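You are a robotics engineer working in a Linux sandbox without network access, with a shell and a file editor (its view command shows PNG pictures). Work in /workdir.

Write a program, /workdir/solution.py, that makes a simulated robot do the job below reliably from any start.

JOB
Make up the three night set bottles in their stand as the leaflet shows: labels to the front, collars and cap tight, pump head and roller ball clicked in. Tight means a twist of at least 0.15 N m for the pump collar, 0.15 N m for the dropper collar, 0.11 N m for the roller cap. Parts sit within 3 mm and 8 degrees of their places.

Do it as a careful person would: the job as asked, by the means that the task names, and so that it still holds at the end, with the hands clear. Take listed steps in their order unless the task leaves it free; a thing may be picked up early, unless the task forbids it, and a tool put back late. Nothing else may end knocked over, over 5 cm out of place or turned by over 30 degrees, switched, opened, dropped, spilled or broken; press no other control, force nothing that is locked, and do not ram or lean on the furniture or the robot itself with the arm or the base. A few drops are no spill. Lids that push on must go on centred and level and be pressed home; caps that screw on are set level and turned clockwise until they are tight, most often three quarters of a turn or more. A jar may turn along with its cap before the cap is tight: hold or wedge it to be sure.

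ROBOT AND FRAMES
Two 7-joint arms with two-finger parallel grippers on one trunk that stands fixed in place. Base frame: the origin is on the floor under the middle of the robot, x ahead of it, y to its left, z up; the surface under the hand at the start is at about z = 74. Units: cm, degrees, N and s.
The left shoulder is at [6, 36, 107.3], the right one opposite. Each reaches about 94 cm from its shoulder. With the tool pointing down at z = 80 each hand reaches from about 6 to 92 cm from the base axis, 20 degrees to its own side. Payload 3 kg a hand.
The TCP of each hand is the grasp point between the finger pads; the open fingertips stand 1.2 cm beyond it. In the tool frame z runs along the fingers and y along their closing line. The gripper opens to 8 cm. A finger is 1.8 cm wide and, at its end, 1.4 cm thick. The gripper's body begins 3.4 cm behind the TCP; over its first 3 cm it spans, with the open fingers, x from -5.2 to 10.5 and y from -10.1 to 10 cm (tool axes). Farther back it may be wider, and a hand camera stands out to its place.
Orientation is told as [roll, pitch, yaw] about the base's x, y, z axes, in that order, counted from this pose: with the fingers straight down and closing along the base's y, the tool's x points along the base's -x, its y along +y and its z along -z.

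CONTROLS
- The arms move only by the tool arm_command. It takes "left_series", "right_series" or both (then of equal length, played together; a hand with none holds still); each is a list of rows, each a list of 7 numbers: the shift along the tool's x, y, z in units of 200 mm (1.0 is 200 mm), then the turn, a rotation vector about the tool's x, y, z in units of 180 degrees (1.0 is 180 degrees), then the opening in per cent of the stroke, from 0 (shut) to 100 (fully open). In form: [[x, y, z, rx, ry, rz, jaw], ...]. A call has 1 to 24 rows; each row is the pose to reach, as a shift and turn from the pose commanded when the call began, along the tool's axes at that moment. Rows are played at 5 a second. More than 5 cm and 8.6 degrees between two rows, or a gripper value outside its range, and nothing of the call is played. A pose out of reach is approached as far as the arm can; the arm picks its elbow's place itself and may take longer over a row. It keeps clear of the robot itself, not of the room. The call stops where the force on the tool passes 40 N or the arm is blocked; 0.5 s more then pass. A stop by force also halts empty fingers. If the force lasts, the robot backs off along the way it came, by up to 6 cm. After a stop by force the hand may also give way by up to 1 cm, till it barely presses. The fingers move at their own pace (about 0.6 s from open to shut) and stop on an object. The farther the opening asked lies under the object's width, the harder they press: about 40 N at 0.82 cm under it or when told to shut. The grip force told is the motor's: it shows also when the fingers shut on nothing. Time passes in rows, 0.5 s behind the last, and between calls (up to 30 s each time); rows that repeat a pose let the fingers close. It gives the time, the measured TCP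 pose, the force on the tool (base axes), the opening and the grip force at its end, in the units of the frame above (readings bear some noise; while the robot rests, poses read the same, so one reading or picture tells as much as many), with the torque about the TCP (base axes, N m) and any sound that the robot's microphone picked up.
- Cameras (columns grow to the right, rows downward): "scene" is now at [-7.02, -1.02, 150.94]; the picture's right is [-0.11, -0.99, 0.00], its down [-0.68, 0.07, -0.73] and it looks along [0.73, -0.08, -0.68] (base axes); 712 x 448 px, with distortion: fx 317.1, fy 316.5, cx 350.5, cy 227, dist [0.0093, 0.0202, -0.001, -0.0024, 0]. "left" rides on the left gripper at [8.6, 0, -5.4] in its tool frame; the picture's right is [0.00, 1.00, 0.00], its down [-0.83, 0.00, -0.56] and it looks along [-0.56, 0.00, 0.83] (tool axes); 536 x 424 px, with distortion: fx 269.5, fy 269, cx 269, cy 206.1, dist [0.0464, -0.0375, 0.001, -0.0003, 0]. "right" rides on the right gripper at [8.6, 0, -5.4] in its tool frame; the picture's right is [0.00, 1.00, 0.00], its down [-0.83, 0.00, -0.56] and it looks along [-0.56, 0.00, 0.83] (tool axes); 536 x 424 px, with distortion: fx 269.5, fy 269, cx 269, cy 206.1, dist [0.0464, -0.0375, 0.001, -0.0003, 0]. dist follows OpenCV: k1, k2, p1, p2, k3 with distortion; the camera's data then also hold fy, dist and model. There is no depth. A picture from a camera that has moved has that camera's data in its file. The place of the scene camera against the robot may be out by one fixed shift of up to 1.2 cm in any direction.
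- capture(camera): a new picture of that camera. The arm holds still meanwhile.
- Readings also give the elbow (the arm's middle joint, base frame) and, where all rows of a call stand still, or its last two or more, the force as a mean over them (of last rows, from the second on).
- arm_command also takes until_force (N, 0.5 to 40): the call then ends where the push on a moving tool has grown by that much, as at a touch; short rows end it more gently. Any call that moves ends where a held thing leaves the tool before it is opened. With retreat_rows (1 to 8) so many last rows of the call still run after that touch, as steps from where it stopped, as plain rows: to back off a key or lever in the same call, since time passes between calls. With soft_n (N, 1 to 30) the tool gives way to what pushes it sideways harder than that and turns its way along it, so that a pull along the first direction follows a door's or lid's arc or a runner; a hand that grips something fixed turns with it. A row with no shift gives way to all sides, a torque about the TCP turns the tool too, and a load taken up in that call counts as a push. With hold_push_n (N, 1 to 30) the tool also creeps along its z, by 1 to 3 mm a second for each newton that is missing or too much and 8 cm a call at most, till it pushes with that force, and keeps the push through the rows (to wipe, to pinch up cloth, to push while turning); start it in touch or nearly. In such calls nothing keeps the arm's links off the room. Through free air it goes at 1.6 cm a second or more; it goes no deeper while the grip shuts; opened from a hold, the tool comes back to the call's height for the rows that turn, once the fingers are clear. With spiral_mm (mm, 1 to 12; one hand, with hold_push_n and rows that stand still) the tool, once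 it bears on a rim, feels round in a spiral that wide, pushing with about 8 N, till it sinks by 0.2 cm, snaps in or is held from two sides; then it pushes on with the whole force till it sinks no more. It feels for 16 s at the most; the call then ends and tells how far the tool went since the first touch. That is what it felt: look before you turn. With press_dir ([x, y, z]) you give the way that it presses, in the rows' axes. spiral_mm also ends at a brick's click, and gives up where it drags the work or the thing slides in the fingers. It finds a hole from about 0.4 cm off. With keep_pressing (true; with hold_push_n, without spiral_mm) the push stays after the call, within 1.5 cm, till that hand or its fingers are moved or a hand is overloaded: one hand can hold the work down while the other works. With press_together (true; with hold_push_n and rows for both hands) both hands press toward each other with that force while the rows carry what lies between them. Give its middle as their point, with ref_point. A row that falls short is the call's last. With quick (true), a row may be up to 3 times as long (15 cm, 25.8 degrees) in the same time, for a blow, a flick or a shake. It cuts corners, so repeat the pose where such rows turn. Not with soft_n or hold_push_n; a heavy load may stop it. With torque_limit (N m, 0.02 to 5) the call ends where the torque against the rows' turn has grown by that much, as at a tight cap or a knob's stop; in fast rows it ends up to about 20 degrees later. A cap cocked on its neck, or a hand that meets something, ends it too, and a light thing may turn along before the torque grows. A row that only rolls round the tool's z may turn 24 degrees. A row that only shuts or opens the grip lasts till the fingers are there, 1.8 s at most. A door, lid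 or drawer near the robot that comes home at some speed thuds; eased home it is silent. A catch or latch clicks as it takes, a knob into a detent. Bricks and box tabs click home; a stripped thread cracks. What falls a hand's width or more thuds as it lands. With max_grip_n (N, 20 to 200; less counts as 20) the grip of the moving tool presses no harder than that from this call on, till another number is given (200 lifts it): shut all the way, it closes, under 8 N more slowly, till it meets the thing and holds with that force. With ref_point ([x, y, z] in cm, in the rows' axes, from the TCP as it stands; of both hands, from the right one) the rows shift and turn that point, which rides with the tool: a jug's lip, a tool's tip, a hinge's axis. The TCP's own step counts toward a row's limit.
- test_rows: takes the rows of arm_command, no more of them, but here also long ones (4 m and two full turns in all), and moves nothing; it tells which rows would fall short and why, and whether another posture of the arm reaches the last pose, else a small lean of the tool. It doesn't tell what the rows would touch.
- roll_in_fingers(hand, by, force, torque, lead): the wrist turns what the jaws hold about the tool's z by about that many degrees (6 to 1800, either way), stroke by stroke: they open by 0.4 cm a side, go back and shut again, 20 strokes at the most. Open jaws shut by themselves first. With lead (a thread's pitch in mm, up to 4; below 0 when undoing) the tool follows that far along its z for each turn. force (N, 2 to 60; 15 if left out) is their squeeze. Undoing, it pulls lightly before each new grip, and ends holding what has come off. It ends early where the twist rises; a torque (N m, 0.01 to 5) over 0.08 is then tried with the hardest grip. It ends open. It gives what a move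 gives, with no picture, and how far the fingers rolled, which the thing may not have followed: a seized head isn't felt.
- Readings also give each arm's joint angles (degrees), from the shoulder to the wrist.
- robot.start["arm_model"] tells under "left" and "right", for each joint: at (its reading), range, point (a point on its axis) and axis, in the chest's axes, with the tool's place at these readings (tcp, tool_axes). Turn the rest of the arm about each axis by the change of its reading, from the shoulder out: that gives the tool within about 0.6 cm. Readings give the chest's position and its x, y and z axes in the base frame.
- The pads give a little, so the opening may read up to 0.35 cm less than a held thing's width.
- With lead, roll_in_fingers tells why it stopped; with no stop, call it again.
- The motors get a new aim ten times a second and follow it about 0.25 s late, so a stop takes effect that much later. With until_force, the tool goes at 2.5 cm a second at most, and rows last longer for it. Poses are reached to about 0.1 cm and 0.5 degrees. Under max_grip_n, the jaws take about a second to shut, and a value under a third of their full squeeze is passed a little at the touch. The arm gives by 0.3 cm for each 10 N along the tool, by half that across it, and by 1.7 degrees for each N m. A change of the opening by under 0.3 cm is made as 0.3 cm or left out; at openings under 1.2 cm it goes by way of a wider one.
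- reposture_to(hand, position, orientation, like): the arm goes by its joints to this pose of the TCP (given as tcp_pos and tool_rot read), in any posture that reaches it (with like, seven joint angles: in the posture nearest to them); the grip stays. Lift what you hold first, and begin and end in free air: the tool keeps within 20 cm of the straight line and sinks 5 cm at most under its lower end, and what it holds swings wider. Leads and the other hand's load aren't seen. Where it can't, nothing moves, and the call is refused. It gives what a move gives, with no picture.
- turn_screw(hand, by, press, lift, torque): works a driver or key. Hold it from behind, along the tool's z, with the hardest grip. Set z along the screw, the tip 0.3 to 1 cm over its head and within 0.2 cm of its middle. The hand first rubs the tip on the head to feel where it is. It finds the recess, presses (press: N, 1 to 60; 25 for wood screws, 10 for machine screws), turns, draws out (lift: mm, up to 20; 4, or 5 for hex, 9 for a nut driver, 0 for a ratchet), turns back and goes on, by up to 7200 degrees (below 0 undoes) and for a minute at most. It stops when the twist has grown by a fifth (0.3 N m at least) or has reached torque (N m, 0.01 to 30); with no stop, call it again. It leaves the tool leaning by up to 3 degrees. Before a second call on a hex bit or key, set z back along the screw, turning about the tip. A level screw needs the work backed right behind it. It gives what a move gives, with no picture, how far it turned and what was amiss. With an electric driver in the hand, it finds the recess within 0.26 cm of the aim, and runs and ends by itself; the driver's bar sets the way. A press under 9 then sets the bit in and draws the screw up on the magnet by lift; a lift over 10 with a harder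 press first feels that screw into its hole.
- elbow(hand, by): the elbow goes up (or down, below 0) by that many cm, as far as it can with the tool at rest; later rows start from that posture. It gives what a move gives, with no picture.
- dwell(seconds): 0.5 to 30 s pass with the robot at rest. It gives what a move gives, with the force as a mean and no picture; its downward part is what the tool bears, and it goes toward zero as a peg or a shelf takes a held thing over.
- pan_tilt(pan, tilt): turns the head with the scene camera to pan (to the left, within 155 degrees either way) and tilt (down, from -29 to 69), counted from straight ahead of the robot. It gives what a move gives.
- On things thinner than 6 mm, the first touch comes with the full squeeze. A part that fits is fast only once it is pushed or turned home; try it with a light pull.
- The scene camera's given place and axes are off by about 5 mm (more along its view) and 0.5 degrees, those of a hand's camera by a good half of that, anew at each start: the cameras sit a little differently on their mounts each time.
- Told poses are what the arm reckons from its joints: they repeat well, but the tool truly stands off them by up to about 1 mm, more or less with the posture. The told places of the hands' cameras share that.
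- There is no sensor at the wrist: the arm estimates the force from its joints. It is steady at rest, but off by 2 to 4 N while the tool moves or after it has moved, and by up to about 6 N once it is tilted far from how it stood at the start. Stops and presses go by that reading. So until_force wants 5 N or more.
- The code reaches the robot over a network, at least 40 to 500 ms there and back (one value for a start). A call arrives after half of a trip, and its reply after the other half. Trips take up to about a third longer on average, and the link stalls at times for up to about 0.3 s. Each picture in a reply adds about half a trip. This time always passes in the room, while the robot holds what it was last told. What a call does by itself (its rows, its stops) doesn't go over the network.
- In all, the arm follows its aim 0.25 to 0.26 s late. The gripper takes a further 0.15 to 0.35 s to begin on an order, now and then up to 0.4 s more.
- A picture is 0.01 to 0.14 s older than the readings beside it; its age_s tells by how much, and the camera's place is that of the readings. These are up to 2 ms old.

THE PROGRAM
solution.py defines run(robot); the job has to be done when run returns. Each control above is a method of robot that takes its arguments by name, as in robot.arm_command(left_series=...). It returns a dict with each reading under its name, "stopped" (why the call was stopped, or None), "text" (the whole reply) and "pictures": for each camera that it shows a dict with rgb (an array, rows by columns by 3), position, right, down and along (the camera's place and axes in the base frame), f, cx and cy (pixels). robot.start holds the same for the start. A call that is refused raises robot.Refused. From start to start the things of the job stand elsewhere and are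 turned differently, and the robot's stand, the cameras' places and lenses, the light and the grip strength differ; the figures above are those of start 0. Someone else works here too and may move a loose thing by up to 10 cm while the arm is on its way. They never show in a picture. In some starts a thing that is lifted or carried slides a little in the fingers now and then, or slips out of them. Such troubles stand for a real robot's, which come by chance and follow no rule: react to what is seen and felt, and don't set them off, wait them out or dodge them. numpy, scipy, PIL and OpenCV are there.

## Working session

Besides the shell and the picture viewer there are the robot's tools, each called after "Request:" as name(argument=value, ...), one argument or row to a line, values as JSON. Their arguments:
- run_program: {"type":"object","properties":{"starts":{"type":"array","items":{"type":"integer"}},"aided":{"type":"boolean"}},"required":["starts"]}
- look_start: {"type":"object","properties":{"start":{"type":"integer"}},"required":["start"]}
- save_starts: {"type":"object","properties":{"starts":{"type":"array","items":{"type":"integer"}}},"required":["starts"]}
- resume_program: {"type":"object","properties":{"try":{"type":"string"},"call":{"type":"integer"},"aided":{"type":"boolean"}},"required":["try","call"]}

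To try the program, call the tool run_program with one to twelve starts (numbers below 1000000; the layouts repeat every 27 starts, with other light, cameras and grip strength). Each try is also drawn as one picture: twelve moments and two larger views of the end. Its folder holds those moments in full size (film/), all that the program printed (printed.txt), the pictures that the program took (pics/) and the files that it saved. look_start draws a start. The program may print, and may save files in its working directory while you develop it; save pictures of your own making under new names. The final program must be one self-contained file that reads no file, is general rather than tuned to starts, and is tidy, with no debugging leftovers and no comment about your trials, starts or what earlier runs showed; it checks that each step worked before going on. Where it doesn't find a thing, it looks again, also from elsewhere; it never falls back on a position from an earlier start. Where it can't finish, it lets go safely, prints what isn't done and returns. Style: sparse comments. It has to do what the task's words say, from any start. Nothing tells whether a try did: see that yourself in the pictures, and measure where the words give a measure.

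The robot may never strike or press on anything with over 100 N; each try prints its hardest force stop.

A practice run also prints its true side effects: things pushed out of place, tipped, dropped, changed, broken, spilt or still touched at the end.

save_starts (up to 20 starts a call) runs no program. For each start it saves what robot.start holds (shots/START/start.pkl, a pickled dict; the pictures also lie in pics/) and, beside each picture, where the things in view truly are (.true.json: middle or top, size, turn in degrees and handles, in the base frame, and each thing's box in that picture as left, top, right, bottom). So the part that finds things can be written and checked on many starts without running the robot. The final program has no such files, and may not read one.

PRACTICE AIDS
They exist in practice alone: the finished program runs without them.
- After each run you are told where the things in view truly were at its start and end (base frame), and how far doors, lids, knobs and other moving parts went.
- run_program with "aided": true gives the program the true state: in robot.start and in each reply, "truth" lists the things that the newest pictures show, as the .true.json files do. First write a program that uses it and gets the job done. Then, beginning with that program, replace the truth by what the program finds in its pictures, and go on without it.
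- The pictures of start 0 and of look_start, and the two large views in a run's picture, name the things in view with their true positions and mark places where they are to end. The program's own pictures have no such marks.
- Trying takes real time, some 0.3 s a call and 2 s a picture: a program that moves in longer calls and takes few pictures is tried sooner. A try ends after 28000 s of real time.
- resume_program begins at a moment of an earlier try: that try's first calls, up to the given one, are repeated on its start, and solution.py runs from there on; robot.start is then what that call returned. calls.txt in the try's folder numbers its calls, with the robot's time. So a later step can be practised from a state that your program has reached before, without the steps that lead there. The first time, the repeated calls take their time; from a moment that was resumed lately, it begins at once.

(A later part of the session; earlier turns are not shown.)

```bash
cd /workdir/dev; cat calib.py find.py; sed -n 1,345p core.py
```

```text
def snap(body, views, spans, step, turns=((0, 0, 0),), others=(), frame=np.eye(3), pivot=(0, 0, 0)):
    """Moves the body to the best of a grid of shifts and turns, given in the frame's axes."""
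    point, shifts, best = body.world(pivot), grid(spans, step) @ frame.T, (-1, None, None)
    pixel = np.linalg.norm(point - views[0].eye) / views[0].focal[0]
    blur = float(np.clip(round(step / pixel) / 2, 1, 4))
    for spin in turns:
        axes = turn(frame @ spin) @ body.axes
        trial = Body(body.shape, point - axes @ pivot, axes)
        scores = scores_at([(view, trial) for view in views], shifts, blur, [o for o in others if o is not body])
        if scores.max() > best[0]:
            best = scores.max(), trial.pos + shifts[scores.argmax()], axes
    score, body.pos, body.axes = best
    return score


def spins(span, step):
    return [(0, 0, angle) for angle in np.arange(-span, span + 1e-6, step)]


def calibrate_on_pads(arm, view):
    """Finds where the camera really sits from the open fingers in its picture."""
    bare = view.bare()
    bare.mount(np.zeros(6))
    shifts = grid((0.9, 0.9, 1.1), 0.06)
    scores = scores_at([(bare, pad) for pad in view.pads], -shifts @ bare.axes, 1.0)
    start = np.r_[shifts[scores.argmax()], 0, 0, 0]
    x, share = adjust(lambda x: bare.mount(start + np.r_[x, 0, 0, 0]), [0.3] * 3, [(bare, pad) for pad in view.pads], (), (3, 2, 2, 1.5))
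    arm.mount = start + np.r_[x, 0, 0, 0]
    view.mount(arm.mount)
    return share


def calibrate_on_stand(arm, views, stand, others=()):
    """Refines the camera's mount and the stand's pose together, from views round the stand."""
    bare = [view.bare() for view in views]
    pos, axes, start = stand.pos.copy(), stand.axes.copy(), arm.mount.copy()

    def place(x):
        for view in views + bare:
            view.mount(start + x[:6])
        stand.pos, stand.axes = pos + x[6:9], about_z(x[9]) @ axes

    pairs = [(view, stand) for view in views] + [(view, pad) for view in bare for pad in view.pads]
    x, share = adjust(place, [0.3] * 3 + [0.4] * 3 + [0.5] * 3 + [3], pairs, others, (6, 4, 4, 3, 3, 2, 2, 1.5))
    arm.mount = start + x[:6]
    return share


def likely_places(shape, views, centre, radius, step, yaws, count):
    """The best few upright poses by paint alone, within radius of centre and at its height."""
    shifts = grid((radius, radius, 0), step)
    shifts = shifts[np.linalg.norm(shifts, axis=1) <= radius]
    scores = np.array([np.mean([view.paint_score(Body(shape, centre, about_z(yaw)), shifts) for view in views], 0) for yaw in yaws])
    best, places = scores.max(0), []
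    for _ in range(count):
        k = best.argmax()
        if best[k] < 0.15:
            break
        places.append(Body(shape, centre + shifts[k], about_z(yaws[scores[:, k].argmax()])))
        best[np.linalg.norm(shifts - shifts[k], axis=1) < max(1.2, 8 * step - 2)] = 0
    return places


def likeness(body, views, others=()):
    """How well both the paint and the edges of a body match the views, from 0 to about 0.7."""
    here = np.zeros((1, 3))
    paint = np.mean([view.paint_score(body, here) for view in views])
    return float(max(paint, 0) * scores_at([(view, body) for view in views], here, 1.0, others)[0])


def turn_label_right(name, body, views):
    """Takes as a bottle's front the side that shows most white and lines of print; a side not seen counts as unsure."""
    _, half, *_, (width, foot, top) = BOTTLES[name]
    x, z = np.meshgrid(np.linspace(-0.55, 0.55, 15) * width, np.linspace(foot + 0.3, top - 0.2, 32))
    sides = [body.moved(spin=90 * k) for k in range(4)]
    evidence = []
    for side in sides:
        points, total, weight = side.world(np.dstack([x, np.full_like(x, -half), z])), 0.0, 0.05
        for view in views:
            pixels = view.project(points)
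            if view.inside(pixels).all():
                facing = max(-unit(view.eye - points.mean((0, 1))) @ side.axes[:, 1] - 0.1, 0)
                lines = np.log(view.sample(view.tone, pixels).mean((1, 2)))
                lines -= np.polyval(np.polyfit(z[:, 0], lines, 3), z[:, 0])
                total += facing * (0.5 * view.sample(view.paint("white"), pixels).mean() + 30 * lines.std() - 0.15)
                weight += facing
        evidence.append(total / weight)
    body.axes = sides[int(np.argmax(evidence))].axes


def holder_of(name, body):
    return [Body(SHAPES[name + " holder"], body.pos, np.eye(3))] if name in HOLDERS else []


def refine(name, body, views, span=0.6, others=()):
    """Sets an upright body onto the edges nearby; returns the share of its edges that match."""
    others = [*others, *holder_of(name, body)]
    snap(body, views, (span, span, 0), span / 6, spins(0, 1) if name in ROUND else spins(9 * span, 3 * span), others)
    return fit(body, views, (0.3, 0.3, 0.05), 0, 0 if name in ROUND else 3, others)


def locate(name, views, centre, radius, floor, taken=()):
    """The upright thing that matches best within radius of centre, off the places taken, and its likeness."""
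    shape, best = SHAPES[name], (None, 0.0)
    big = name in ("stand", "tray")
    rise = HOLDERS[name][0] - TRAY_FLOOR if name in HOLDERS else 0
    yaws = np.arange(0, 180, 5) if big else np.arange(0, 360, 30) if name == "pump head" else [0]
    middle = np.r_[centre[:2], floor(centre) + rise]
    for body in likely_places(shape, views, middle, radius, 0.6 if big else 0.3, yaws, 1 if big else 5):
        if any(np.linalg.norm(body.pos[:2] - place[:2]) < 1.9 for place in taken):
            continue
        body.pos[2] = floor(body.pos) + rise
        if name in BOTTLES:
            snap(body, views, (0.6, 0.6, 0), 0.2, spins(45, 6))
            turn_label_right(name, body, views)
        if name == "pump head":
            snap(body, views, (0.45, 0.45, 0), 0.15, spins(30, 6))
        for trial in [body] + [Body(shape, body.pos, about_z(body.yaw + 180))] * (name == "stand"):
            refine(name, trial, views, 1.2 if big else 0.6)
            score = likeness(trial, views, holder_of(name, trial))
            if score > best[1]:
                best = trial, score
    return best
import copy
import math
from collections import namedtuple
from functools import cached_property

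import numpy as np
import cv2
from scipy.spatial.transform import Rotation

UP = np.array([0.0, 0.0, 1.0])
TOOL_DOWN = np.diag([-1.0, 1.0, -1.0])
TABLE = 74.0

# Colours as log(R/G), log(B/G): the table's wood as a camera sees it, the others against that wood, with their spreads.
WOOD = np.array([0.12, -0.32, 4.85], np.float32)
PAINTS = {"wood": (0.0, 0.0, 0.05, 0.08), "teal": (-0.38, 0.34, 0.08, 0.06), "grey": (-0.1, 0.235, 0.055, 0.065),
          "pink": (0.29, 0.34, 0.08, 0.07), "brown": (0.39, -0.3, 0.09, 0.2), "green": (-0.62, -0.04, 0.2, 0.09),
          "gold": (0.12, -0.64, 0.06, 0.16), "crimson": (0.55, 0.45, 0.08, 0.07)}


def turn(rotvec):
    return cv2.Rodrigues(np.radians(np.asarray(rotvec, float)))[0]


def about_z(angle):
    return turn(UP * angle)


def unit(v):
    return v / np.maximum(np.linalg.norm(v, axis=-1, keepdims=True), 1e-9)


def apart(a, b):
    return math.hypot(a[0] - b[0], a[1] - b[1])


def wrap(angle):
    return (angle + 180) % 360 - 180


class Shape:
    """Edges and opaque solids of a thing, in its own frame.

    An edge sample with a radius stands for the silhouette of a rod of that radius."""

    def __init__(self):
        self.points, self.tangents, self.radii = np.zeros((0, 3)), np.zeros((0, 3)), np.zeros(0)
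        self.boxes, self.rods, self.spots = [], [], []

    def spot(self, paint, points, weight=1.0):
        """Points that show this paint from above; with a weight under 0, points that don't."""
        self.spots.append((paint, np.array(points, float), weight))

    @cached_property
    def surface(self):
        u = unit(np.cross(self.tangents, np.eye(3)[np.abs(self.tangents).argmin(1)])) * self.radii[:, None]
        v = np.cross(self.tangents, u)
        points = np.vstack([self.points + u * math.cos(a) + v * math.sin(a) for a in np.arange(4) * np.pi / 4])
        return points[np.unique(np.round(points / 0.2), axis=0, return_index=True)[1]]

    @cached_property
    def bounds(self):
        return np.array([self.surface.min(0), self.surface.max(0)])

    def edge(self, points, tangents, radius):
        for r in (radius, -radius) if radius else (0,):
            self.points = np.vstack([self.points, points])
            self.tangents = np.vstack([self.tangents, np.broadcast_to(tangents, points.shape)])
            self.radii = np.r_[self.radii, np.full(len(points), r)]

    def line(self, a, b, radius=0, step=0.2):
        a, b = np.array(a, float), np.array(b, float)
        n = max(2, int(np.linalg.norm(b - a) / step + 0.37))
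        self.edge(a + (b - a) * ((np.arange(n) + 0.5) / n)[:, None], unit(b - a), radius)

    def loop(self, corners, radius=0, step=0.2):
        for a, b in zip(corners, corners[1:] + corners[:1]):
            self.line(a, b, radius, step)

    def ring(self, r, z, radius=0, at=(0, 0), n=32):
        self.edge(circle(r, z, n) + (*at, 0), np.cross(UP, circle(1, 0, n)), radius)

    def rod(self, r, z0, z1, at=(0, 0), rims=(True, True), step=0.15):
        self.line((*at, z0 + 0.05), (*at, z1 - 0.05), r, step)
        for z, drawn in zip((z0, z1), rims):
            if drawn:
                self.ring(r, z, at=at)
        self.rods.append((*at, r, z0, z1))

    def block(self, low, high, r, step=0.25):
        """A box whose edges are rounded by r."""
        low, high = np.array(low, float), np.array(high, float)
        ends = np.array([low + r, high - r])
        for axis in range(3):
            for i, j in ((0, 0), (0, 1), (1, 0), (1, 1)):
                a, b = ends.copy()
                u, v = (axis + 1) % 3, (axis + 2) % 3
                a[u] = b[u] = ends[i, u]
                a[v] = b[v] = ends[j, v]
                self.line(a, b, r, step)
            lo, hi = ends.copy()
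            lo[axis], hi[axis] = low[axis], high[axis]
            self.boxes.append((lo, hi))


def circle(r, z, n=8):
    a = np.arange(n) * 2 * np.pi / n
    return np.c_[r * np.cos(a), r * np.sin(a), np.full(n, z)]


def rectangle(x0, x1, y0, y1, z):
    return [(x0, y0, z), (x1, y0, z), (x1, y1, z), (x0, y1, z)]


def front_rectangle(half, y, z0, z1):
    return [(-half, y, z0), (half, y, z0), (half, y, z1), (-half, y, z1)]


class Body:
    def __init__(self, shape, pos, axes):
        self.shape, self.pos, self.axes = shape, np.array(pos, float), np.array(axes, float)

    def world(self, local):
        return self.pos + np.asarray(local, float) @ self.axes.T

    def moved(self, shift=0.0, spin=0.0):
        return Body(self.shape, self.pos + shift, self.axes @ about_z(spin))

    @property
    def yaw(self):
        return math.degrees(math.atan2(self.axes[1, 0], self.axes[0, 0]))

    @property
    def tilt(self):
        return math.degrees(math.acos(min(self.axes[2, 2], 1)))

    def outline(self, eye):
        s = self.shape
        points, tangents = self.world(s.points), s.tangents @ self.axes.T
        to_eye = eye - points
        to_eye -= tangents * (to_eye * tangents).sum(1, keepdims=True)
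        sine = np.clip(np.abs(s.radii) / np.maximum(np.linalg.norm(to_eye, axis=1), 1e-6), 0, 1)
        to_eye = unit(to_eye)
        side = np.cross(tangents, to_eye) * (s.radii * np.sqrt(1 - sine ** 2))[:, None]
        return points + side + to_eye * (np.abs(s.radii) * sine)[:, None], tangents

    def hides(self, points, eye, margin):
        """Which points this body, grown by margin, covers as seen from eye."""
        start = (points - self.pos) @ self.axes
        way = (eye - points) @ self.axes
        way[np.abs(way) < 1e-9] = 1e-9
        hidden = np.zeros(len(points), bool)
        for low, high in self.shape.boxes:
            a, b = (low - margin - start) / way, (high + margin - start) / way
            hidden |= np.maximum(np.minimum(a, b).max(1), 0) < np.minimum(np.maximum(a, b).min(1), 1)
        flat = (way[:, :2] ** 2).sum(1)
        for x, y, r, z0, z1 in self.shape.rods:
            offset = start[:, :2] - (x, y)
            mid = -(offset * way[:, :2]).sum(1) / flat
            half = np.sqrt(np.maximum(mid ** 2 - ((offset ** 2).sum(1) - (r + margin) ** 2) / flat, 0))
            a, b = (z0 - margin - start[:, 2]) / way[:, 2], (z1 + margin - start[:, 2]) / way[:, 2]
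            enter = np.maximum(np.maximum(mid - half, np.minimum(a, b)), 0)
            hidden |= enter < np.minimum(np.minimum(mid + half, np.maximum(a, b)), 1)
        return hidden


class View:
    """A picture with its camera; mount is the camera's shift (cm) and turn (degrees) in its own axes."""

    def __init__(self, picture, mount, blockers=()):
        self.rgb = np.ascontiguousarray(picture["rgb"])
        self.told_eye = np.array(picture["position"], float)
        u, _, vt = np.linalg.svd(np.array([picture[k] for k in ("right", "down", "along")], float))
        self.told_axes = u @ vt
        self.focal = np.array([picture["f"], picture.get("fy", picture["f"])], float)
        self.centre = np.array([picture["cx"], picture["cy"]], float)
        self.dist = np.array(picture.get("dist", np.zeros(5)), float)
        self.size = np.array(self.rgb.shape[1::-1])
        self.blockers = list(blockers)
        self.tone = cv2.GaussianBlur(np.sqrt(self.rgb.astype(np.float32) + 10), (0, 0), 0.6)
        self.slopes, self.paints = {}, {}
        self.mount(mount)

    def mount(self, mount):
        self.eye = self.told_eye + mount[:3] @ self.told_axes
        self.axes = turn(mount[3:]) @ self.told_axes

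    def bare(self):
        view = copy.copy(self)
        view.blockers = []
        return view

    def project(self, points):
        p = (points - self.eye) @ self.axes.T
        depth = np.maximum(p[..., 2], 1e-3)
        x, y = np.clip(p[..., 0] / depth, -1.6, 1.6), np.clip(p[..., 1] / depth, -1.2, 1.2)
        k1, k2, p1, p2, k3 = self.dist
        r2 = x * x + y * y
        gain = 1 + r2 * (k1 + r2 * (k2 + r2 * k3))
        bent = np.stack([x * gain + 2 * p1 * x * y + p2 * (r2 + 2 * x * x),
                         y * gain + 2 * p2 * x * y + p1 * (r2 + 2 * y * y)], -1)
        bent[(p[..., 2] < 1) | (r2 > 2.2)] = 9
        return bent * self.focal + self.centre

    def rays(self, pixels):
        pixels = (np.asarray(pixels, float).reshape(-1, 1, 2) - self.centre) / self.focal
        flat = cv2.undistortPoints(pixels, np.eye(3), self.dist)[:, 0]
        return np.c_[flat, np.ones(len(flat))] @ self.axes

    def on_level(self, pixels, z):
        rays = self.rays(pixels)
        return self.eye + rays * ((z - self.eye[2]) / np.minimum(rays[:, 2:], -1e-3))

    def inside(self, pixels, border=3):
        return ((pixels > border) & (pixels < self.size - 1 - border)).all(-1)

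    def sample(self, image, pixels):
        grid = pixels.reshape(len(pixels), -1, 2).astype(np.float32)
        values = cv2.remap(image, grid, None, cv2.INTER_LINEAR, borderMode=cv2.BORDER_REPLICATE)
        return values.reshape(pixels.shape[:-1] + image.shape[2:])

    def paint(self, name):
        """For each pixel, how likely it is to show this paint."""
        if not self.paints:
            red, green, blue = np.log(cv2.GaussianBlur(self.rgb.astype(np.float32), (0, 0), 0.7) + 6).transpose(2, 0, 1)
            tint = np.dstack([red - green, blue - green, green])
            table = self.project(grid(((55, 100), 50, 0), 0.7) + TABLE * UP)
            table = tint[tuple(table[self.inside(table)].astype(int).T[::-1])]
            wood = table[(np.abs(table - WOOD) < (0.14, 0.15, 1.2)).all(1)]
            u, v, light = (tint - (np.median(wood, 0) if len(wood) > 60 else WOOD)).transpose(2, 0, 1)
            fits = {key: np.exp(-0.5 * (((u - u0) / su) ** 2 + ((v - v0) / sv) ** 2)) for key, (u0, v0, su, sv) in PAINTS.items()}
            total = sum(fits.values()) + 0.03
            self.paints.update({key: value / total for key, value in fits.items()})
            grey = self.paints["grey"]
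            self.paints.update(white=grey * np.clip((light + 1.3) / 0.7, 0, 1), silver=grey * np.clip((light + 2.0) / 0.5, 0, 1),
                               black=np.clip((-1.3 - light) / 0.4, 0, 1) * np.clip(2 * grey + 0.3, 0, 1))
        return self.paints[name]

    def paint_score(self, body, shifts):
        """How well the body's paint would match the picture at each shift."""
        score = np.zeros(len(shifts))
        for paint, points, weight in body.shape.spots:
            for part in np.array_split(np.arange(len(shifts)), len(shifts) // 20000 + 1):
                pixels = self.project(body.world(points) + shifts[part, None])
                score[part] += weight * (self.sample(self.paint(paint), pixels) * self.inside(pixels, 0)).mean(1)
        return score

    def edges_of(self, body, others=()):
        """Indices, pixels and normals of the body's edge samples that are in plain sight."""
        points, tangents = body.outline(self.eye)
        pixels = self.project(points)
        along = (self.project(points + 0.02 * tangents) - pixels) / 0.02
        scale = self.focal[0] / np.linalg.norm(points - self.eye, axis=1)
        seen = self.inside(pixels) & (np.linalg.norm(along, axis=1) > 0.3 * scale)
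        seen &= ~body.hides(points, self.eye, -0.012)
        for other in others:
            if other is not body:
                seen &= ~other.hides(points, self.eye, -0.012)
        for blocker in self.blockers:
            if blocker.shape is not body.shape:
                seen &= ~blocker.hides(points, self.eye, 0.1)
        index = np.flatnonzero(seen)
        return index, pixels[index], unit(along[index]) @ np.array([[0, 1.0], [-1, 0]])

    def edge_score(self, body, shifts, blur=1.0, others=(), most=160):
        """How well the body's edges would lie on the picture's at each shift, and how many were tried."""
        if blur not in self.slopes:
            smooth = cv2.GaussianBlur(self.tone, (0, 0), blur)
            gx, gy = (cv2.Sobel(smooth, -1, k, 1 - k, scale=(0.6 + blur) / 8) for k in (1, 0))
            self.slopes[blur] = np.dstack([(gx * gx - gy * gy).sum(2), (2 * gx * gy).sum(2)])
        index, _, normals = self.edges_of(body, others)
        count = len(index)
        if count < 5:
            return np.zeros(len(shifts)), 0
        some = np.unique(np.linspace(0, count - 1, most).astype(int))
        (nx, ny), points = normals[some].T, body.outline(self.eye)[0][index[some]]
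        scores = []
        for part in np.array_split(shifts, len(shifts) // 2000 + 1):
            pixels = self.project(points + part[:, None])
            slope = self.sample(self.slopes[blur], pixels)
            across = np.sqrt(np.maximum(slope[..., 0] * (nx * nx - ny * ny) + slope[..., 1] * 2 * nx * ny, 0))
            scores.append((across / (across + 0.6) * self.inside(pixels)).mean(1))
        return np.concatenate(scores), count

    def nearest_edges(self, pixels, normals, reach):
        """Offset along each normal to the likeliest edge within reach, and that edge's strength."""
        steps = np.arange(-reach - 1.5, reach + 1.6, 0.5)
        line = pixels[:, None] + normals[:, None] * steps[:, None]
        sideways = normals[:, None, ::-1] * (1, -1)
        profile = sum(self.sample(self.tone, line + k * sideways) for k in (-1, 0, 1)) / 3
        slope = np.linalg.norm(profile[:, 2:] - profile[:, :-2], axis=2)
        left, mid, right = slope[:, :-2], slope[:, 1:-1], slope[:, 2:]
        steps = steps[2:-2]
        score = np.where((mid >= left) & (mid > right), np.minimum(mid, 1.5) * np.exp(-(steps / reach) ** 2), 0)
        pick = np.arange(len(pixels)), score.argmax(1)
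        left, mid, right = left[pick], mid[pick], right[pick]
        offset = steps[pick[1]] + 0.25 * (right - left) / np.maximum(2 * mid - left - right, 1e-6)
        return offset, np.where(score[pick] > 0, mid, 0)


def adjust(place, spread, pairs, others=(), reaches=(6, 4, 3, 2, 2, 1.5)):
    """Moves the parameters that place() applies till the bodies' edges lie on those in the views.

    Returns the parameters and the share of the edge samples that were matched."""
    spread = np.asarray(spread, float)
    x = np.zeros(len(spread))
    share = 0.0
    for reach in reaches:
        place(x)
        found = []
        for view, body in pairs:
            index, pixels, normals = view.edges_of(body, others)
            if len(index):
                offset, strength = view.nearest_edges(pixels, normals, reach)
                found.append((view, body, index, pixels, normals, offset, strength))
        if not found:
            return x, 0.0
        offset = np.concatenate([f[5] for f in found])
        trust = np.clip((np.concatenate([f[6] for f in found]) - 0.15) / 0.5, 0, 1)
        slopes = np.zeros((len(offset), len(x)))
        for k, step in enumerate(np.eye(len(x)) * 1e-3):
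            place(x + step)
            slopes[:, k] = np.concatenate([((view.project(body.outline(view.eye)[0][index]) - pixels) * normals).sum(1)
                                           for view, body, index, pixels, normals, _, _ in found]) / 1e-3
        change = np.zeros(len(x))
        for _ in range(6):
            weight = trust / (1 + ((offset - slopes @ change) / (0.3 * reach)) ** 2) ** 2
            change = np.linalg.solve(slopes.T @ (slopes * weight[:, None]) + np.diag(spread ** -2),
                                     slopes.T @ (weight * offset) - x / spread ** 2)
        x = x + change
        share = float(np.mean((np.abs(offset - slopes @ change) < 0.8) * trust))
    place(x)
    return x, share


def grid(spans, step):
    """Shifts within the given half spans, or (low, high) pairs, along three axes."""
    spans = [span if np.ndim(span) else (-span, span) for span in spans]
    ticks = [np.arange(math.ceil(low / step - 1e-6), math.floor(high / step + 1e-6) + 1) * step for low, high in spans]
    return np.stack(np.meshgrid(*ticks, indexing="ij"), -1).reshape(-1, 3)


def scores_at(pairs, shifts, blur=1.0, others=()):
    tried = [view.edge_score(body, shifts, blur, others) for view, body in pairs]
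    return sum(score * count for score, count in tried) / max(sum(count for _, count in tried), 1)
```

```bash
cd /workdir/runs; ls -d 080*; grep -an "roller ball" 080_start9/log.txt | cut -c1-200 | head -30; awk '/== fit_part roller ball/{f=1} f' 080_start9/log.txt | sed -n 18,62p | cut -c1-230
```

```text
080_start16
080_start24
080_start3
080_start9
25:     roller ball 0.45 [ 74.28 -42.9   75.31] e[ 0.08  0.   -0.09] tilt 0.0/0 fit[0.12, 0.1, 0.01, 0.79] like[0.03, 0.04, 0.01, 0.45]
890:[677] == fit_part roller ball
897:[682] -- inspect roller ball eye gel [ 66.09 -11.57  74.78] e[-0.01 -0.07 -0.02] eyaw -0.1 tilt 0.5/0 fit[0.73]
902:[686] -- measure roller ball [ 74.26 -42.97  75.32] e[ 0.06 -0.07 -0.08] tilt 0.0/0 fit[0.71] like[0.33]
905:[688] -- still_there roller ball True fit[0.63]
910:[692] -- pick roller ball right yaw 0 pitch -0 gap 1.39
914:[695] -- check_load roller ball False [ 66.32 -11.61  85.73] e[ 0.12 -0.11 -0.07] tilt 0.2/0 fit[0.67]
925:[704] -- lower roller ball left 0.04 [0.1  0.01 0.04]
926:[704] == click_in roller ball
932:[709] !! the roller ball doesn't click in
940:[714] -- check_load roller ball True [ 74.27 -42.97  79.33] e[ 0.17 -0.07  0.03] tilt 2.0/5 fit[0.58]
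946:[719] -- check_load roller ball False [ 74.21 -42.96  76.18] e[ 0.11 -0.06  0.08] tilt 0.4/7 fit[0.61]
954:[726] -- check_load roller ball False [ 74.24 -42.95  76.19] e[ 0.14 -0.05  0.09] tilt 0.2/7 fit[0.6]
960:[731] -- check_load roller ball False [ 74.28 -43.    75.63] e[ 0.08 -0.1   0.03] tilt 0.2/7 fit[0.49]
965:[735] -- check_load roller ball False [ 74.35 -42.87  75.6 ] e[ 0.15 -0.07  0.  ] tilt 0.2/7 fit[0.5]
970:[739] -- check_load roller ball False [ 74.16 -42.98  75.62] e[ 0.16 -0.08  0.02] tilt 0.1/7 fit[0.5]
975:[743] -- check_load roller ball False [ 74.39 -43.01  75.62] e[ 0.09 -0.01  0.02] tilt 0.1/7 fit[0.41]
985:[752] -- check_load roller ball False [ 74.21 -42.82  75.64] e[ 0.11 -0.02  0.04] tilt 0.1/7 fit[0.55]
997:[763] -- check_load roller ball False [ 74.18 -43.12  75.63] e[ 0.08 -0.02  0.03] tilt 0.1/8 fit[0.52]
1005:[770] -- check_load roller ball False [ 74.47 -42.93  75.62] e[ 0.07 -0.03  0.02] tilt 0.3/8 fit[0.45]
1012:[776] -- check_load roller ball False [ 74.13 -42.87  75.62] e[ 0.13 -0.07  0.02] tilt 0.3/8 fit[0.42]
1019:[782] -- check_load roller ball False [ 74.37 -43.09  75.58] e[ 0.07  0.01 -0.02] tilt 0.3/8 fit[0.44]
1031:[793] -- check_load roller ball False [ 74.34 -42.79  75.62] e[0.14 0.01 0.02] tilt 0.0/8 fit[0.49]
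1041:[802] -- check_load roller ball False [ 74.15 -43.03  75.63] e[ 0.15 -0.03  0.03] tilt 0.0/8 fit[0.43]
1049:[809] -- check_load roller ball False [ 74.46 -42.97  75.62] e[ 0.06 -0.07  0.02] tilt 0.1/8 fit[0.41]
1051:[809] !! the roller ball doesn't go in
1054:[811] == fit_part roller ball
1060:[815] -- inspect roller ball eye gel [ 66.18 -11.58  74.8 ] e[-0.02 -0.08  0.  ] eyaw 0.2 tilt 0.5/0 fit[0.73]
1065:[819] -- measure roller ball [ 74.21 -43.04  75.58] e[ 0.01 -0.14  0.18] tilt 0.1/0 fit[0.72] like[0.33]
1068:[821] -- still_there roller ball True fit[0.65]
[690]   1159s r arm_2  p[ 74.24 -42.96  76.61] r[-0.2, 0.0, 0.1] F[-0.1, 1.4, -0.9] Tz0.09 g2.9/0.0
[691]   1161s r arm_4 {'max_grip_n': 40} p[ 74.24 -42.96  76.61] r[0.3, 0.0, 0.1] F[0.7, 1.6, -0.6] Tz0.07 g1.39/35.2
[692]   1162s r arm_2  p[ 74.23 -42.97  78.4 ] r[0.3, 0.0, 0.1] F[0.7, 1.3, -1.7] Tz0.04 g1.39/34.9
[692] -- pick roller ball right yaw 0 pitch -0 gap 1.39
[693]   1163s r arm_1  p[ 74.21 -42.98  79.38] r[0.3, 0.0, 0.1] F[1.9, 1.5, -1.0] Tz0.09 g1.39/34.8
[694]   1167s r arm_15  p[ 66.31 -11.62  87.02] r[0.2, 0.2, 43.9] F[-2.2, 0.0, -0.7] Tz-0.07 g1.39/35.0
[695]   capture right
[695] -- check_load roller ball False [ 66.32 -11.61  85.73] e[ 0.12 -0.11 -0.07] tilt 0.2/0 fit[0.67]
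[695] -- still_there stand True fit[0.62]
[696]   1169s r arm_4  p[ 66.1  -11.45  84.58] r[0.2, 0.2, 43.9] F[-0.7, 0.8, -0.2] Tz0.05 g1.39/34.9
[697]   1170s r arm_2  p[ 66.16 -11.64  84.26] r[0.2, 0.2, 43.9] F[-0.8, 1.2, -0.5] Tz0.03 g1.39/35.7
[698]   1171s r arm_2  p[ 66.16 -11.64  84.31] r[0.2, 0.2, 43.9] F[-0.8, 0.1, -0.9] Tz0.05 g1.39/35.2
[699]   1172s r arm_2  p[ 66.17 -11.53  84.38] r[0.2, 0.2, 43.9] F[-2.0, -0.6, -0.7] Tz0.04 g1.39/34.5
[700]   1173s r arm_2  p[ 66.18 -11.53  84.31] r[0.2, 0.2, 43.9] F[-1.8, 0.4, -0.8] Tz0.05 g1.39/35.1
[701]   1174s r arm_2  p[ 66.09 -11.58  84.32] r[0.2, 0.2, 43.9] F[-2.0, -0.1, -1.3] Tz0.05 g1.39/34.7
[702]   1175s r arm_2  p[ 66.09 -11.58  84.32] r[0.2, 0.2, 43.9] F[-1.9, 0.0, -1.3] Tz0.07 g1.39/34.6
[703]   1176s r arm_2  p[ 66.13 -11.54  84.29] r[0.3, 0.2, 43.9] F[-1.8, 0.6, -0.6] Tz0.13 g1.39/34.7
[704]   1180s r arm_16 {'until_force': 6} p[ 66.24 -11.58  83.31] r[0.2, 0.2, 43.9] F[0.1, 1.1, -1.7] Tz0.17 g1.39/35.8 stopped in row 16 (right hand): the force on the tool changed by as much as was asked; the commanded pose now 
[704] -- lower roller ball left 0.04 [0.1  0.01 0.04]
[704] == click_in roller ball
[705]   1184s r arm_24 {'until_force': 22} p[ 66.26 -11.59  83.19] r[0.2, -0.2, 43.9] F[0.0, 1.2, 0.5] Tz0.16 g1.39/35.3 stopped in row 14 (right hand): the force on the tool changed by as much as was asked; the commanded pose now
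[706]   1188s r arm_24 {'until_force': 30} p[ 66.29 -11.62  83.19] r[0.6, -0.4, 43.9] F[-1.1, 1.5, 3.6] Tz0.17 g1.39/35.4 stopped in row 17 (right hand): the force on the tool changed by as much as was asked; the commanded pose no
[707]   1193s r arm_24 {'until_force': 38} p[ 66.42 -11.53  83.22] r[0.5, -0.4, 44.0] F[-0.9, -0.2, 6.7] Tz0.14 g1.39/34.9 stops so far: 1, the hardest at 41 N stopped in row 21 (right hand): the force on the tool passed its limit
[708]   1194s r arm_1  p[ 66.4  -11.54  83.35] r[0.4, -0.4, 44.0] F[0.4, 0.3, 0.0] Tz0.12 g1.39/34.7 stops so far: 1, the hardest at 41 N
[709]   1200s r arm_24 {'until_force': 40} p[ 66.75 -11.37  83.3 ] r[0.5, -1.0, 44.1] F[-2.4, -1.3, 4.3] Tz0.05 g1.4/35.4 stops so far: 2, the hardest at 41 N stopped in row 24 (right hand): the force on the tool passed its limit 
[709] !! the roller ball doesn't click in
[709] == let_go
[710]   1202s r arm_2  p[ 66.72 -11.38  84.84] r[0.4, -1.1, 44.1] F[1.4, 2.0, -0.1] Tz0.06 g1.4/35.2 stops so far: 2, the hardest at 41 N
[710] == put_down
[711]   1203s r arm_1  p[ 66.81 -11.42  86.4 ] r[0.4, -1.1, 44.1] F[0.3, 0.8, -1.0] Tz-0.06 g1.4/35.3 stops so far: 2, the hardest at 41 N
[712]   1206s r arm_11  p[ 74.22 -42.95  86.46] r[0.2, 0.1, 0.0] F[0.3, 1.8, -0.6] Tz-0.01 g1.4/35.1 stops so far: 2, the hardest at 41 N
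[713]   1207s r arm_3  p[ 74.21 -42.97  80.34] r[0.2, 0.1, 0.1] F[0.1, 0.7, -0.4] Tz0.12 g1.4/34.9 stops so far: 2, the hardest at 41 N
[714]   capture right
[714] -- check_load roller ball True [ 74.27 -42.97  79.33] e[ 0.17 -0.07  0.03] tilt 2.0/5 fit[0.58]
[715]   1209s r arm_4  p[ 74.26 -42.93  77.6 ] r[0.7, 2.0, 0.1] F[0.5, -0.6, 1.3] Tz0.16 g1.4/35.5 stops so far: 2, the hardest at 41 N
[716]   1210s r arm_2  p[ 74.27 -42.95  77.44] r[0.7, 1.9, 0.1] F[0.4, 1.0, 1.2] Tz0.14 g1.4/35.3 stops so far: 2, the hardest at 41 N
[717]   1211s r arm_2  p[ 74.21 -42.96  77.41] r[0.7, 1.9, 0.1] F[0.9, 0.7, 1.5] Tz0.15 g1.4/34.8 stops so far: 2, the hardest at 41 N
[718]   1213s r arm_16 {'until_force': 6} p[ 74.18 -42.97  77.19] r[0.7, 2.0, 0.1] F[1.1, 1.0, 1.4] Tz0.15 g1.4/34.6 stops so far: 2, the hardest at 41 N stopped in row 6 (right hand): the force on the tool changed by as much as w
[719]   capture right
[719] -- check_load roller ball False [ 74.21 -42.96  76.18] e[ 0.11 -0.06  0.08] tilt 0.4/7 fit[0.61]
[720]   1214s r arm_1  p[ 74.18 -42.97  77.67] r[0.2, 2.0, 0.1] F[0.9, 0.3, -1.4] Tz0.06 g1.4/35.0 stops so far: 2, the hardest at 41 N
[721]   1216s r arm_2  p[ 74.18 -42.85  77.46] r[0.2, 2.0, 0.1] F[1.1, 0.1, -0.5] Tz0.07 g1.4/35.1 stops so far: 2, the hardest at 41 N
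[722]   1217s r arm_2  p[ 74.24 -42.95  77.43] r[0.2, 2.0, 0.1] F[1.1, -0.4, -0.4] Tz0.06 g1.4/34.6 stops so far: 2, the hardest at 41 N
[723]   1218s r arm_2  p[ 74.25 -42.93  77.45] r[0.2, 2.0, 0.1] F[0.9, -0.5, -1.1] Tz-0.01 g1.4/34.7 stops so far: 2, the hardest at 41 N
[724]   1219s r arm_2  p[ 74.19 -42.93  77.45] r[0.2, 2.0, 0.1] F[1.2, -1.3, -0.1] Tz0.07 g1.4/34.8 stops so far: 2, the hardest at 41 N
```

```bash
cd /workdir/runs; for r in 080_start3 080_start9 080_start24; do grep -a "feel_collar" $r/log.txt | awk '{print $4}' | sort | uniq -c | awk '{printf "%s:%s ", $2, $1}'; echo; done; awk '/== fit_part pump head/{f=1} f' 080_start9/log.txt | sed '/== fit_part pipette/,$d' | cut -c1-220 | tail -32
```

```text
1.44:2 1.45:5 1.46:17 1.47:22 1.48:21 1.49:21 1.50:12 1.51:9 1.52:2 1.57:1 1.62:1 1.63:2 1.64:1 1.66:4 1.67:1 
1.24:1 1.35:1 1.48:1 1.49:3 1.50:2 1.51:1 1.53:1 1.54:1 1.72:1 
1.41:1 1.48:1 1.49:1 1.50:8 1.51:24 1.52:24 1.53:20 1.54:12 1.55:10 1.66:2 1.67:1 1.68:1 1.69:2 1.70:1 1.71:1 1.73:1 
[496]   capture left
[496] -- measure pump head [74.5  18.47 74.44] e[-0.06 -0.03  0.04] eyaw 2.1 tilt 0.0/0 fit[0.78] like[0.54]
[497]   833s l arm_22  p[74.51 18.49 78.76] r[0.1, 0.2, -107.7] F[1.2, -0.4, 0.8] Tz0.02 g3.17/0.0
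[498]   capture left
[498] -- still_there pump head True fit[0.63]
[499]   835s l arm_4 {'until_force': 10} p[74.5  18.43 76.13] r[-0.3, -0.3, -108.1] F[0.8, -1.1, 0.6] Tz0.12 g3.17/0.0
[500]   836s l arm_2  p[74.5  18.47 75.78] r[-0.3, -0.3, -108.1] F[0.8, -2.7, 1.3] Tz0.15 g3.17/0.0
[501]   838s l arm_4 {'max_grip_n': 40} p[74.51 18.46 75.8 ] r[-0.2, -0.2, -108.1] F[0.8, -2.8, 1.2] Tz0.16 g1.73/35.2
[502]   839s l arm_1  p[74.49 18.46 76.8 ] r[-0.2, -0.2, -108.1] F[0.7, -1.9, 0.5] Tz-0.14 g1.73/35.0
[502] -- pick pump head left yaw -108 pitch -0 gap 1.73
[503]   841s l arm_4  p[74.43 18.46 84.89] r[-0.2, -0.3, -108.1] F[0.7, -1.2, -0.1] Tz-0.17 g1.73/34.8
[504]   844s l arm_13  p[66.46  1.   91.8 ] r[-0.2, 0.0, 178.9] F[0.5, -1.6, -1.1] Tz-0.15 g1.73/34.6
[505]   capture left
[505] -- check_load pump head False [66.47  1.   90.44] e[0.02 0.04 0.04] eyaw 2.1 tilt 0.2/0 fit[0.54]
[505] -- still_there stand True fit[0.71]
[506]   846s l arm_4  p[66.45  0.92 89.33] r[-0.1, 0.0, 178.5] F[-0.3, -0.8, -0.6] Tz-0.1 g1.73/34.8
[507]   847s l arm_2  p[66.38  0.92 89.03] r[-0.2, -0.5, 178.5] F[0.2, -0.7, -1.3] Tz0.04 g1.73/35.1
[508]   848s l arm_2  p[66.38  0.94 89.11] r[-0.2, -0.5, 178.5] F[0.7, -0.6, -2.3] Tz0.03 g1.73/34.8
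[509]   849s l arm_2  p[66.45  0.95 89.05] r[-0.2, -0.5, 178.5] F[0.3, -0.6, -1.5] Tz-0.07 g1.73/34.7
[510]   854s l arm_19 {'until_force': 14} p[66.5   0.91 88.15] r[0.0, -0.2, 178.5] F[0.4, -1.0, -1.8] Tz0.04 g1.73/35.2 stopped in row 19 (left hand): the force on the tool changed by as much as was asked; the commanded 
[510] -- lower pump head left 0.42 [ 0.09 -0.04  0.42]
[510] == click_in pump head
[511]   858s l arm_24 {'until_force': 22} p[66.52  0.9  87.76] r[-0.3, -0.2, 178.5] F[0.0, -1.3, 0.5] Tz0.13 g1.73/35.4 heard: snap stopped in row 18 (left hand): the force on the tool changed by as much as was asked; th
[512]   860s l arm_3  p[66.42  0.9  87.7 ] r[-0.3, -0.2, 178.5] F[1.0, -2.4, -0.7] Tz-0.08 g2.72/0.1
[513]   861s l arm_3  p[66.51  0.94 90.71] r[-0.3, -0.2, 178.5] F[-0.1, -0.8, -0.6] Tz-0.27 g2.72/0.1
[514]   866s l arm_22  p[67.08 -0.22 92.87] r[-0.2, -0.2, -58.9] F[0.5, -3.1, 0.4] Tz-0.11 g2.72/0.1
[515]   capture left
[516]   870s l arm_12  p[67.81  1.14 92.95] r[0.0, 0.1, 5.2] F[1.1, -0.6, 0.2] Tz0.01 g2.72/0.0
[517]   capture left
[517] -- track_stand True [66.22 -5.46 74.  ] e[0.02 0.04 0.  ] eyaw -0.2 tilt 0.0/0 fit[0.71]
[517] -- inspect pump head lotion  [66.25  0.99 74.94] e[-0.05  0.09  0.14] eyaw 0.3 tilt 0.3/0 | pump st [66.38  0.89 84.88] e[-0.02 -0.01  0.08] tilt 0.9/1 | pump co [66.34  0.93 83.7 ] e[0.04 0.03 0.1 ] tilt 0.6/0 | p
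[517] -- sits pump head True miss [-0.04  0.09 -0.02] [66.34  0.95 86.36] e[-0.01  0.    0.06] eyaw 1.0 tilt 1.2/1 fit[0.63]
```

```bash
cd /workdir/runs; sed -n 1069,1100p 080_start9/log.txt | cut -c1-250; grep -a "stopped in row 14 (right" 080_start9/log.txt | head -2 | cut -c150-700; grep -ah "heard: snap" */log.txt */printed.txt 2>/dev/null | cut -c1-170 | head -20
```

```text
[822]   1336s r arm_3 {'until_force': 10} p[ 74.25 -43.02  77.17] r[0.0, -0.2, 0.5] F[-0.9, -0.2, -0.5] Tz0.11 g2.9/0.1 stops so far: 2, the hardest at 41 N
[823]   1337s r arm_2  p[ 74.23 -43.    76.91] r[0.0, -0.2, 0.5] F[-1.1, -0.5, -0.3] Tz0.1 g2.9/0.0 stops so far: 2, the hardest at 41 N
[824]   1339s r arm_4 {'max_grip_n': 40} p[ 74.23 -43.08  76.93] r[0.3, -0.2, 0.1] F[-0.2, -0.9, 0.1] Tz0.07 g1.37/34.9 stops so far: 2, the hardest at 41 N
[825]   1340s r arm_2  p[ 74.2  -43.06  78.63] r[0.4, -0.2, 0.1] F[-0.7, -1.9, 0.3] Tz0.02 g1.37/34.8 stops so far: 2, the hardest at 41 N
[825] -- pick roller ball right yaw 0 pitch -0 gap 1.37
[826]   1341s r arm_1  p[ 74.18 -43.07  79.66] r[0.3, -0.2, 0.1] F[-1.6, -0.5, -0.1] Tz0.01 g1.37/34.8 stops so far: 2, the hardest at 41 N
[827]   1344s r arm_15  p[ 66.24 -11.52  87.15] r[0.4, 0.1, 44.4] F[-0.3, -1.3, 0.5] Tz0.08 g1.37/34.6 stops so far: 2, the hardest at 41 N
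[828]   capture right
[828] -- check_load roller ball False [ 66.22 -11.53  85.8 ] e[ 0.02 -0.03  0.1 ] tilt 0.3/1 fit[0.47]
[828] -- still_there stand True fit[0.65]
[829]   1346s r arm_4  p[ 66.26 -11.56  84.66] r[0.1, -0.2, 44.4] F[-1.1, 0.6, -0.8] Tz0.18 g1.37/34.6 stops so far: 2, the hardest at 41 N
[830]   1348s r arm_2  p[ 66.25 -11.64  84.44] r[0.1, -0.2, 44.4] F[-0.6, 0.0, 0.3] Tz0.21 g1.37/35.1 stops so far: 2, the hardest at 41 N
[831]   1349s r arm_2  p[ 66.27 -11.56  84.4 ] r[0.1, -0.2, 44.4] F[0.2, -0.6, 0.0] Tz0.12 g1.37/34.9 stops so far: 2, the hardest at 41 N
[832]   1352s r arm_16 {'until_force': 6} p[ 66.29 -11.56  83.65] r[0.1, -0.2, 44.4] F[-0.3, 1.0, -0.4] Tz0.15 g1.37/35.2 stops so far: 2, the hardest at 41 N stopped in row 12 (right hand): the force on the tool changed by as much as was asked; the 
[832] -- lower roller ball left 0.30 [0.03 0.02 0.3 ]
[832] == click_in roller ball
[833]   1355s r arm_24 {'until_force': 22} p[ 66.35 -11.55  83.53] r[0.0, -0.7, 44.4] F[0.7, -0.3, 1.0] Tz0.07 g1.37/35.0 heard: snap stops so far: 2, the hardest at 41 N stopped in row 14 (right hand): the force on the tool changed by as much as was
[834]   1357s r arm_3  p[ 66.25 -11.59  83.52] r[0.3, -0.3, 44.4] F[0.1, 1.0, 0.4] Tz0.09 g2.38/0.1 stops so far: 2, the hardest at 41 N
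[835]   1358s r arm_3  p[ 66.28 -11.6   86.51] r[0.3, -0.4, 44.4] F[-0.6, 2.1, -1.7] Tz-0.05 g2.38/0.2 stops so far: 2, the hardest at 41 N
[836]   1359s r arm_2  p[ 67.03 -10.58  90.02] r[-0.3, 0.3, 55.2] F[0.8, 0.0, -1.1] Tz-0.03 g2.38/0.0 stops so far: 2, the hardest at 41 N
[837]   capture right
[838]   1363s r arm_12  p[ 67.5  -11.91  89.94] r[0.0, 0.0, -8.7] F[1.1, -0.8, -1.4] Tz0.15 g2.38/0.0 stops so far: 2, the hardest at 41 N
[839]   capture right
[839] -- track_stand True [66.3  -5.52 73.98] e[ 0.   -0.02 -0.02] eyaw 0.4 tilt 0.0/0 fit[0.63]
[839] -- inspect roller ball eye gel [ 66.14 -11.52  74.8 ] e[-0.06 -0.02 -0.  ] eyaw 0.5 tilt 0.4/0 | roller  [ 66.31 -11.38  82.21] e[0.11 0.12 0.21] tilt 0.6/0 fit[0.62, 0.45]
[839] -- sits roller ball True miss [-0.01  0.    0.08] [ 66.16 -11.56  82.08] e[-0.04 -0.06  0.08] tilt 0.4/0 fit[0.64]
[839] == fit_part roller cap
[840]   1367s r arm_12  p[ 67.05 -10.61  90.04] r[0.2, 0.0, 55.4] F[-1.6, -0.7, -1.1] Tz0.0 g2.38/0.1 stops so far: 2, the hardest at 41 N
[841]   capture right
[842]   1371s r arm_12  p[ 67.48 -11.79  90.04] r[0.1, -0.1, -8.4] F[1.2, 1.5, 0.0] Tz0.06 g2.38/0.0 stops so far: 2, the hardest at 41 N
[843]   capture right
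[843] -- track_stand True [66.21 -5.59 74.  ] e[-0.09 -0.09  0.  ] eyaw 0.9 tilt 0.0/0 fit[0.59]
d): the force on the tool changed by as much as was asked; the commanded pose now lies on the row's line, as far along as the tool got
, the hardest at 41 N stopped in row 14 (right hand): the force on the tool changed by as much as was asked; the commanded pose now lies on the row's line, as far along as the tool got
[147]   498s r arm_12 {'until_force': 35} p[72.79 -1.68 83.26] r[0.1, -1.2, -4.4] F[-7.4, -5.1, 35.1] Tz0.04 g1.4/32.2 heard: snap
[5]   514s l arm_24 {'until_force': 24} p[73.69 10.5  87.59] r[-0.4, -0.2, -4.6] F[-2.8, -0.1, 2.1] Tz-0.1 g1.73/31.9 heard: snap stops so far: 1, the hardest at 56 N sto
[4520]   6369s l arm_24 {'until_force': 22} p[66.24  1.43 87.54] r[0.0, 0.4, 179.8] F[3.0, 0.7, 18.1] Tz0.0 g1.74/23.7 heard: snap stops so far: 1, the hardest at 40 N
[511]   858s l arm_24 {'until_force': 22} p[66.52  0.9  87.76] r[-0.3, -0.2, 178.5] F[0.0, -1.3, 0.5] Tz0.13 g1.73/35.4 heard: snap stopped in row 18 (left hand): the for
[833]   1355s r arm_24 {'until_force': 22} p[ 66.35 -11.55  83.53] r[0.0, -0.7, 44.4] F[0.7, -0.3, 1.0] Tz0.07 g1.37/35.0 heard: snap stops so far: 2, the hardest at 41 N
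```

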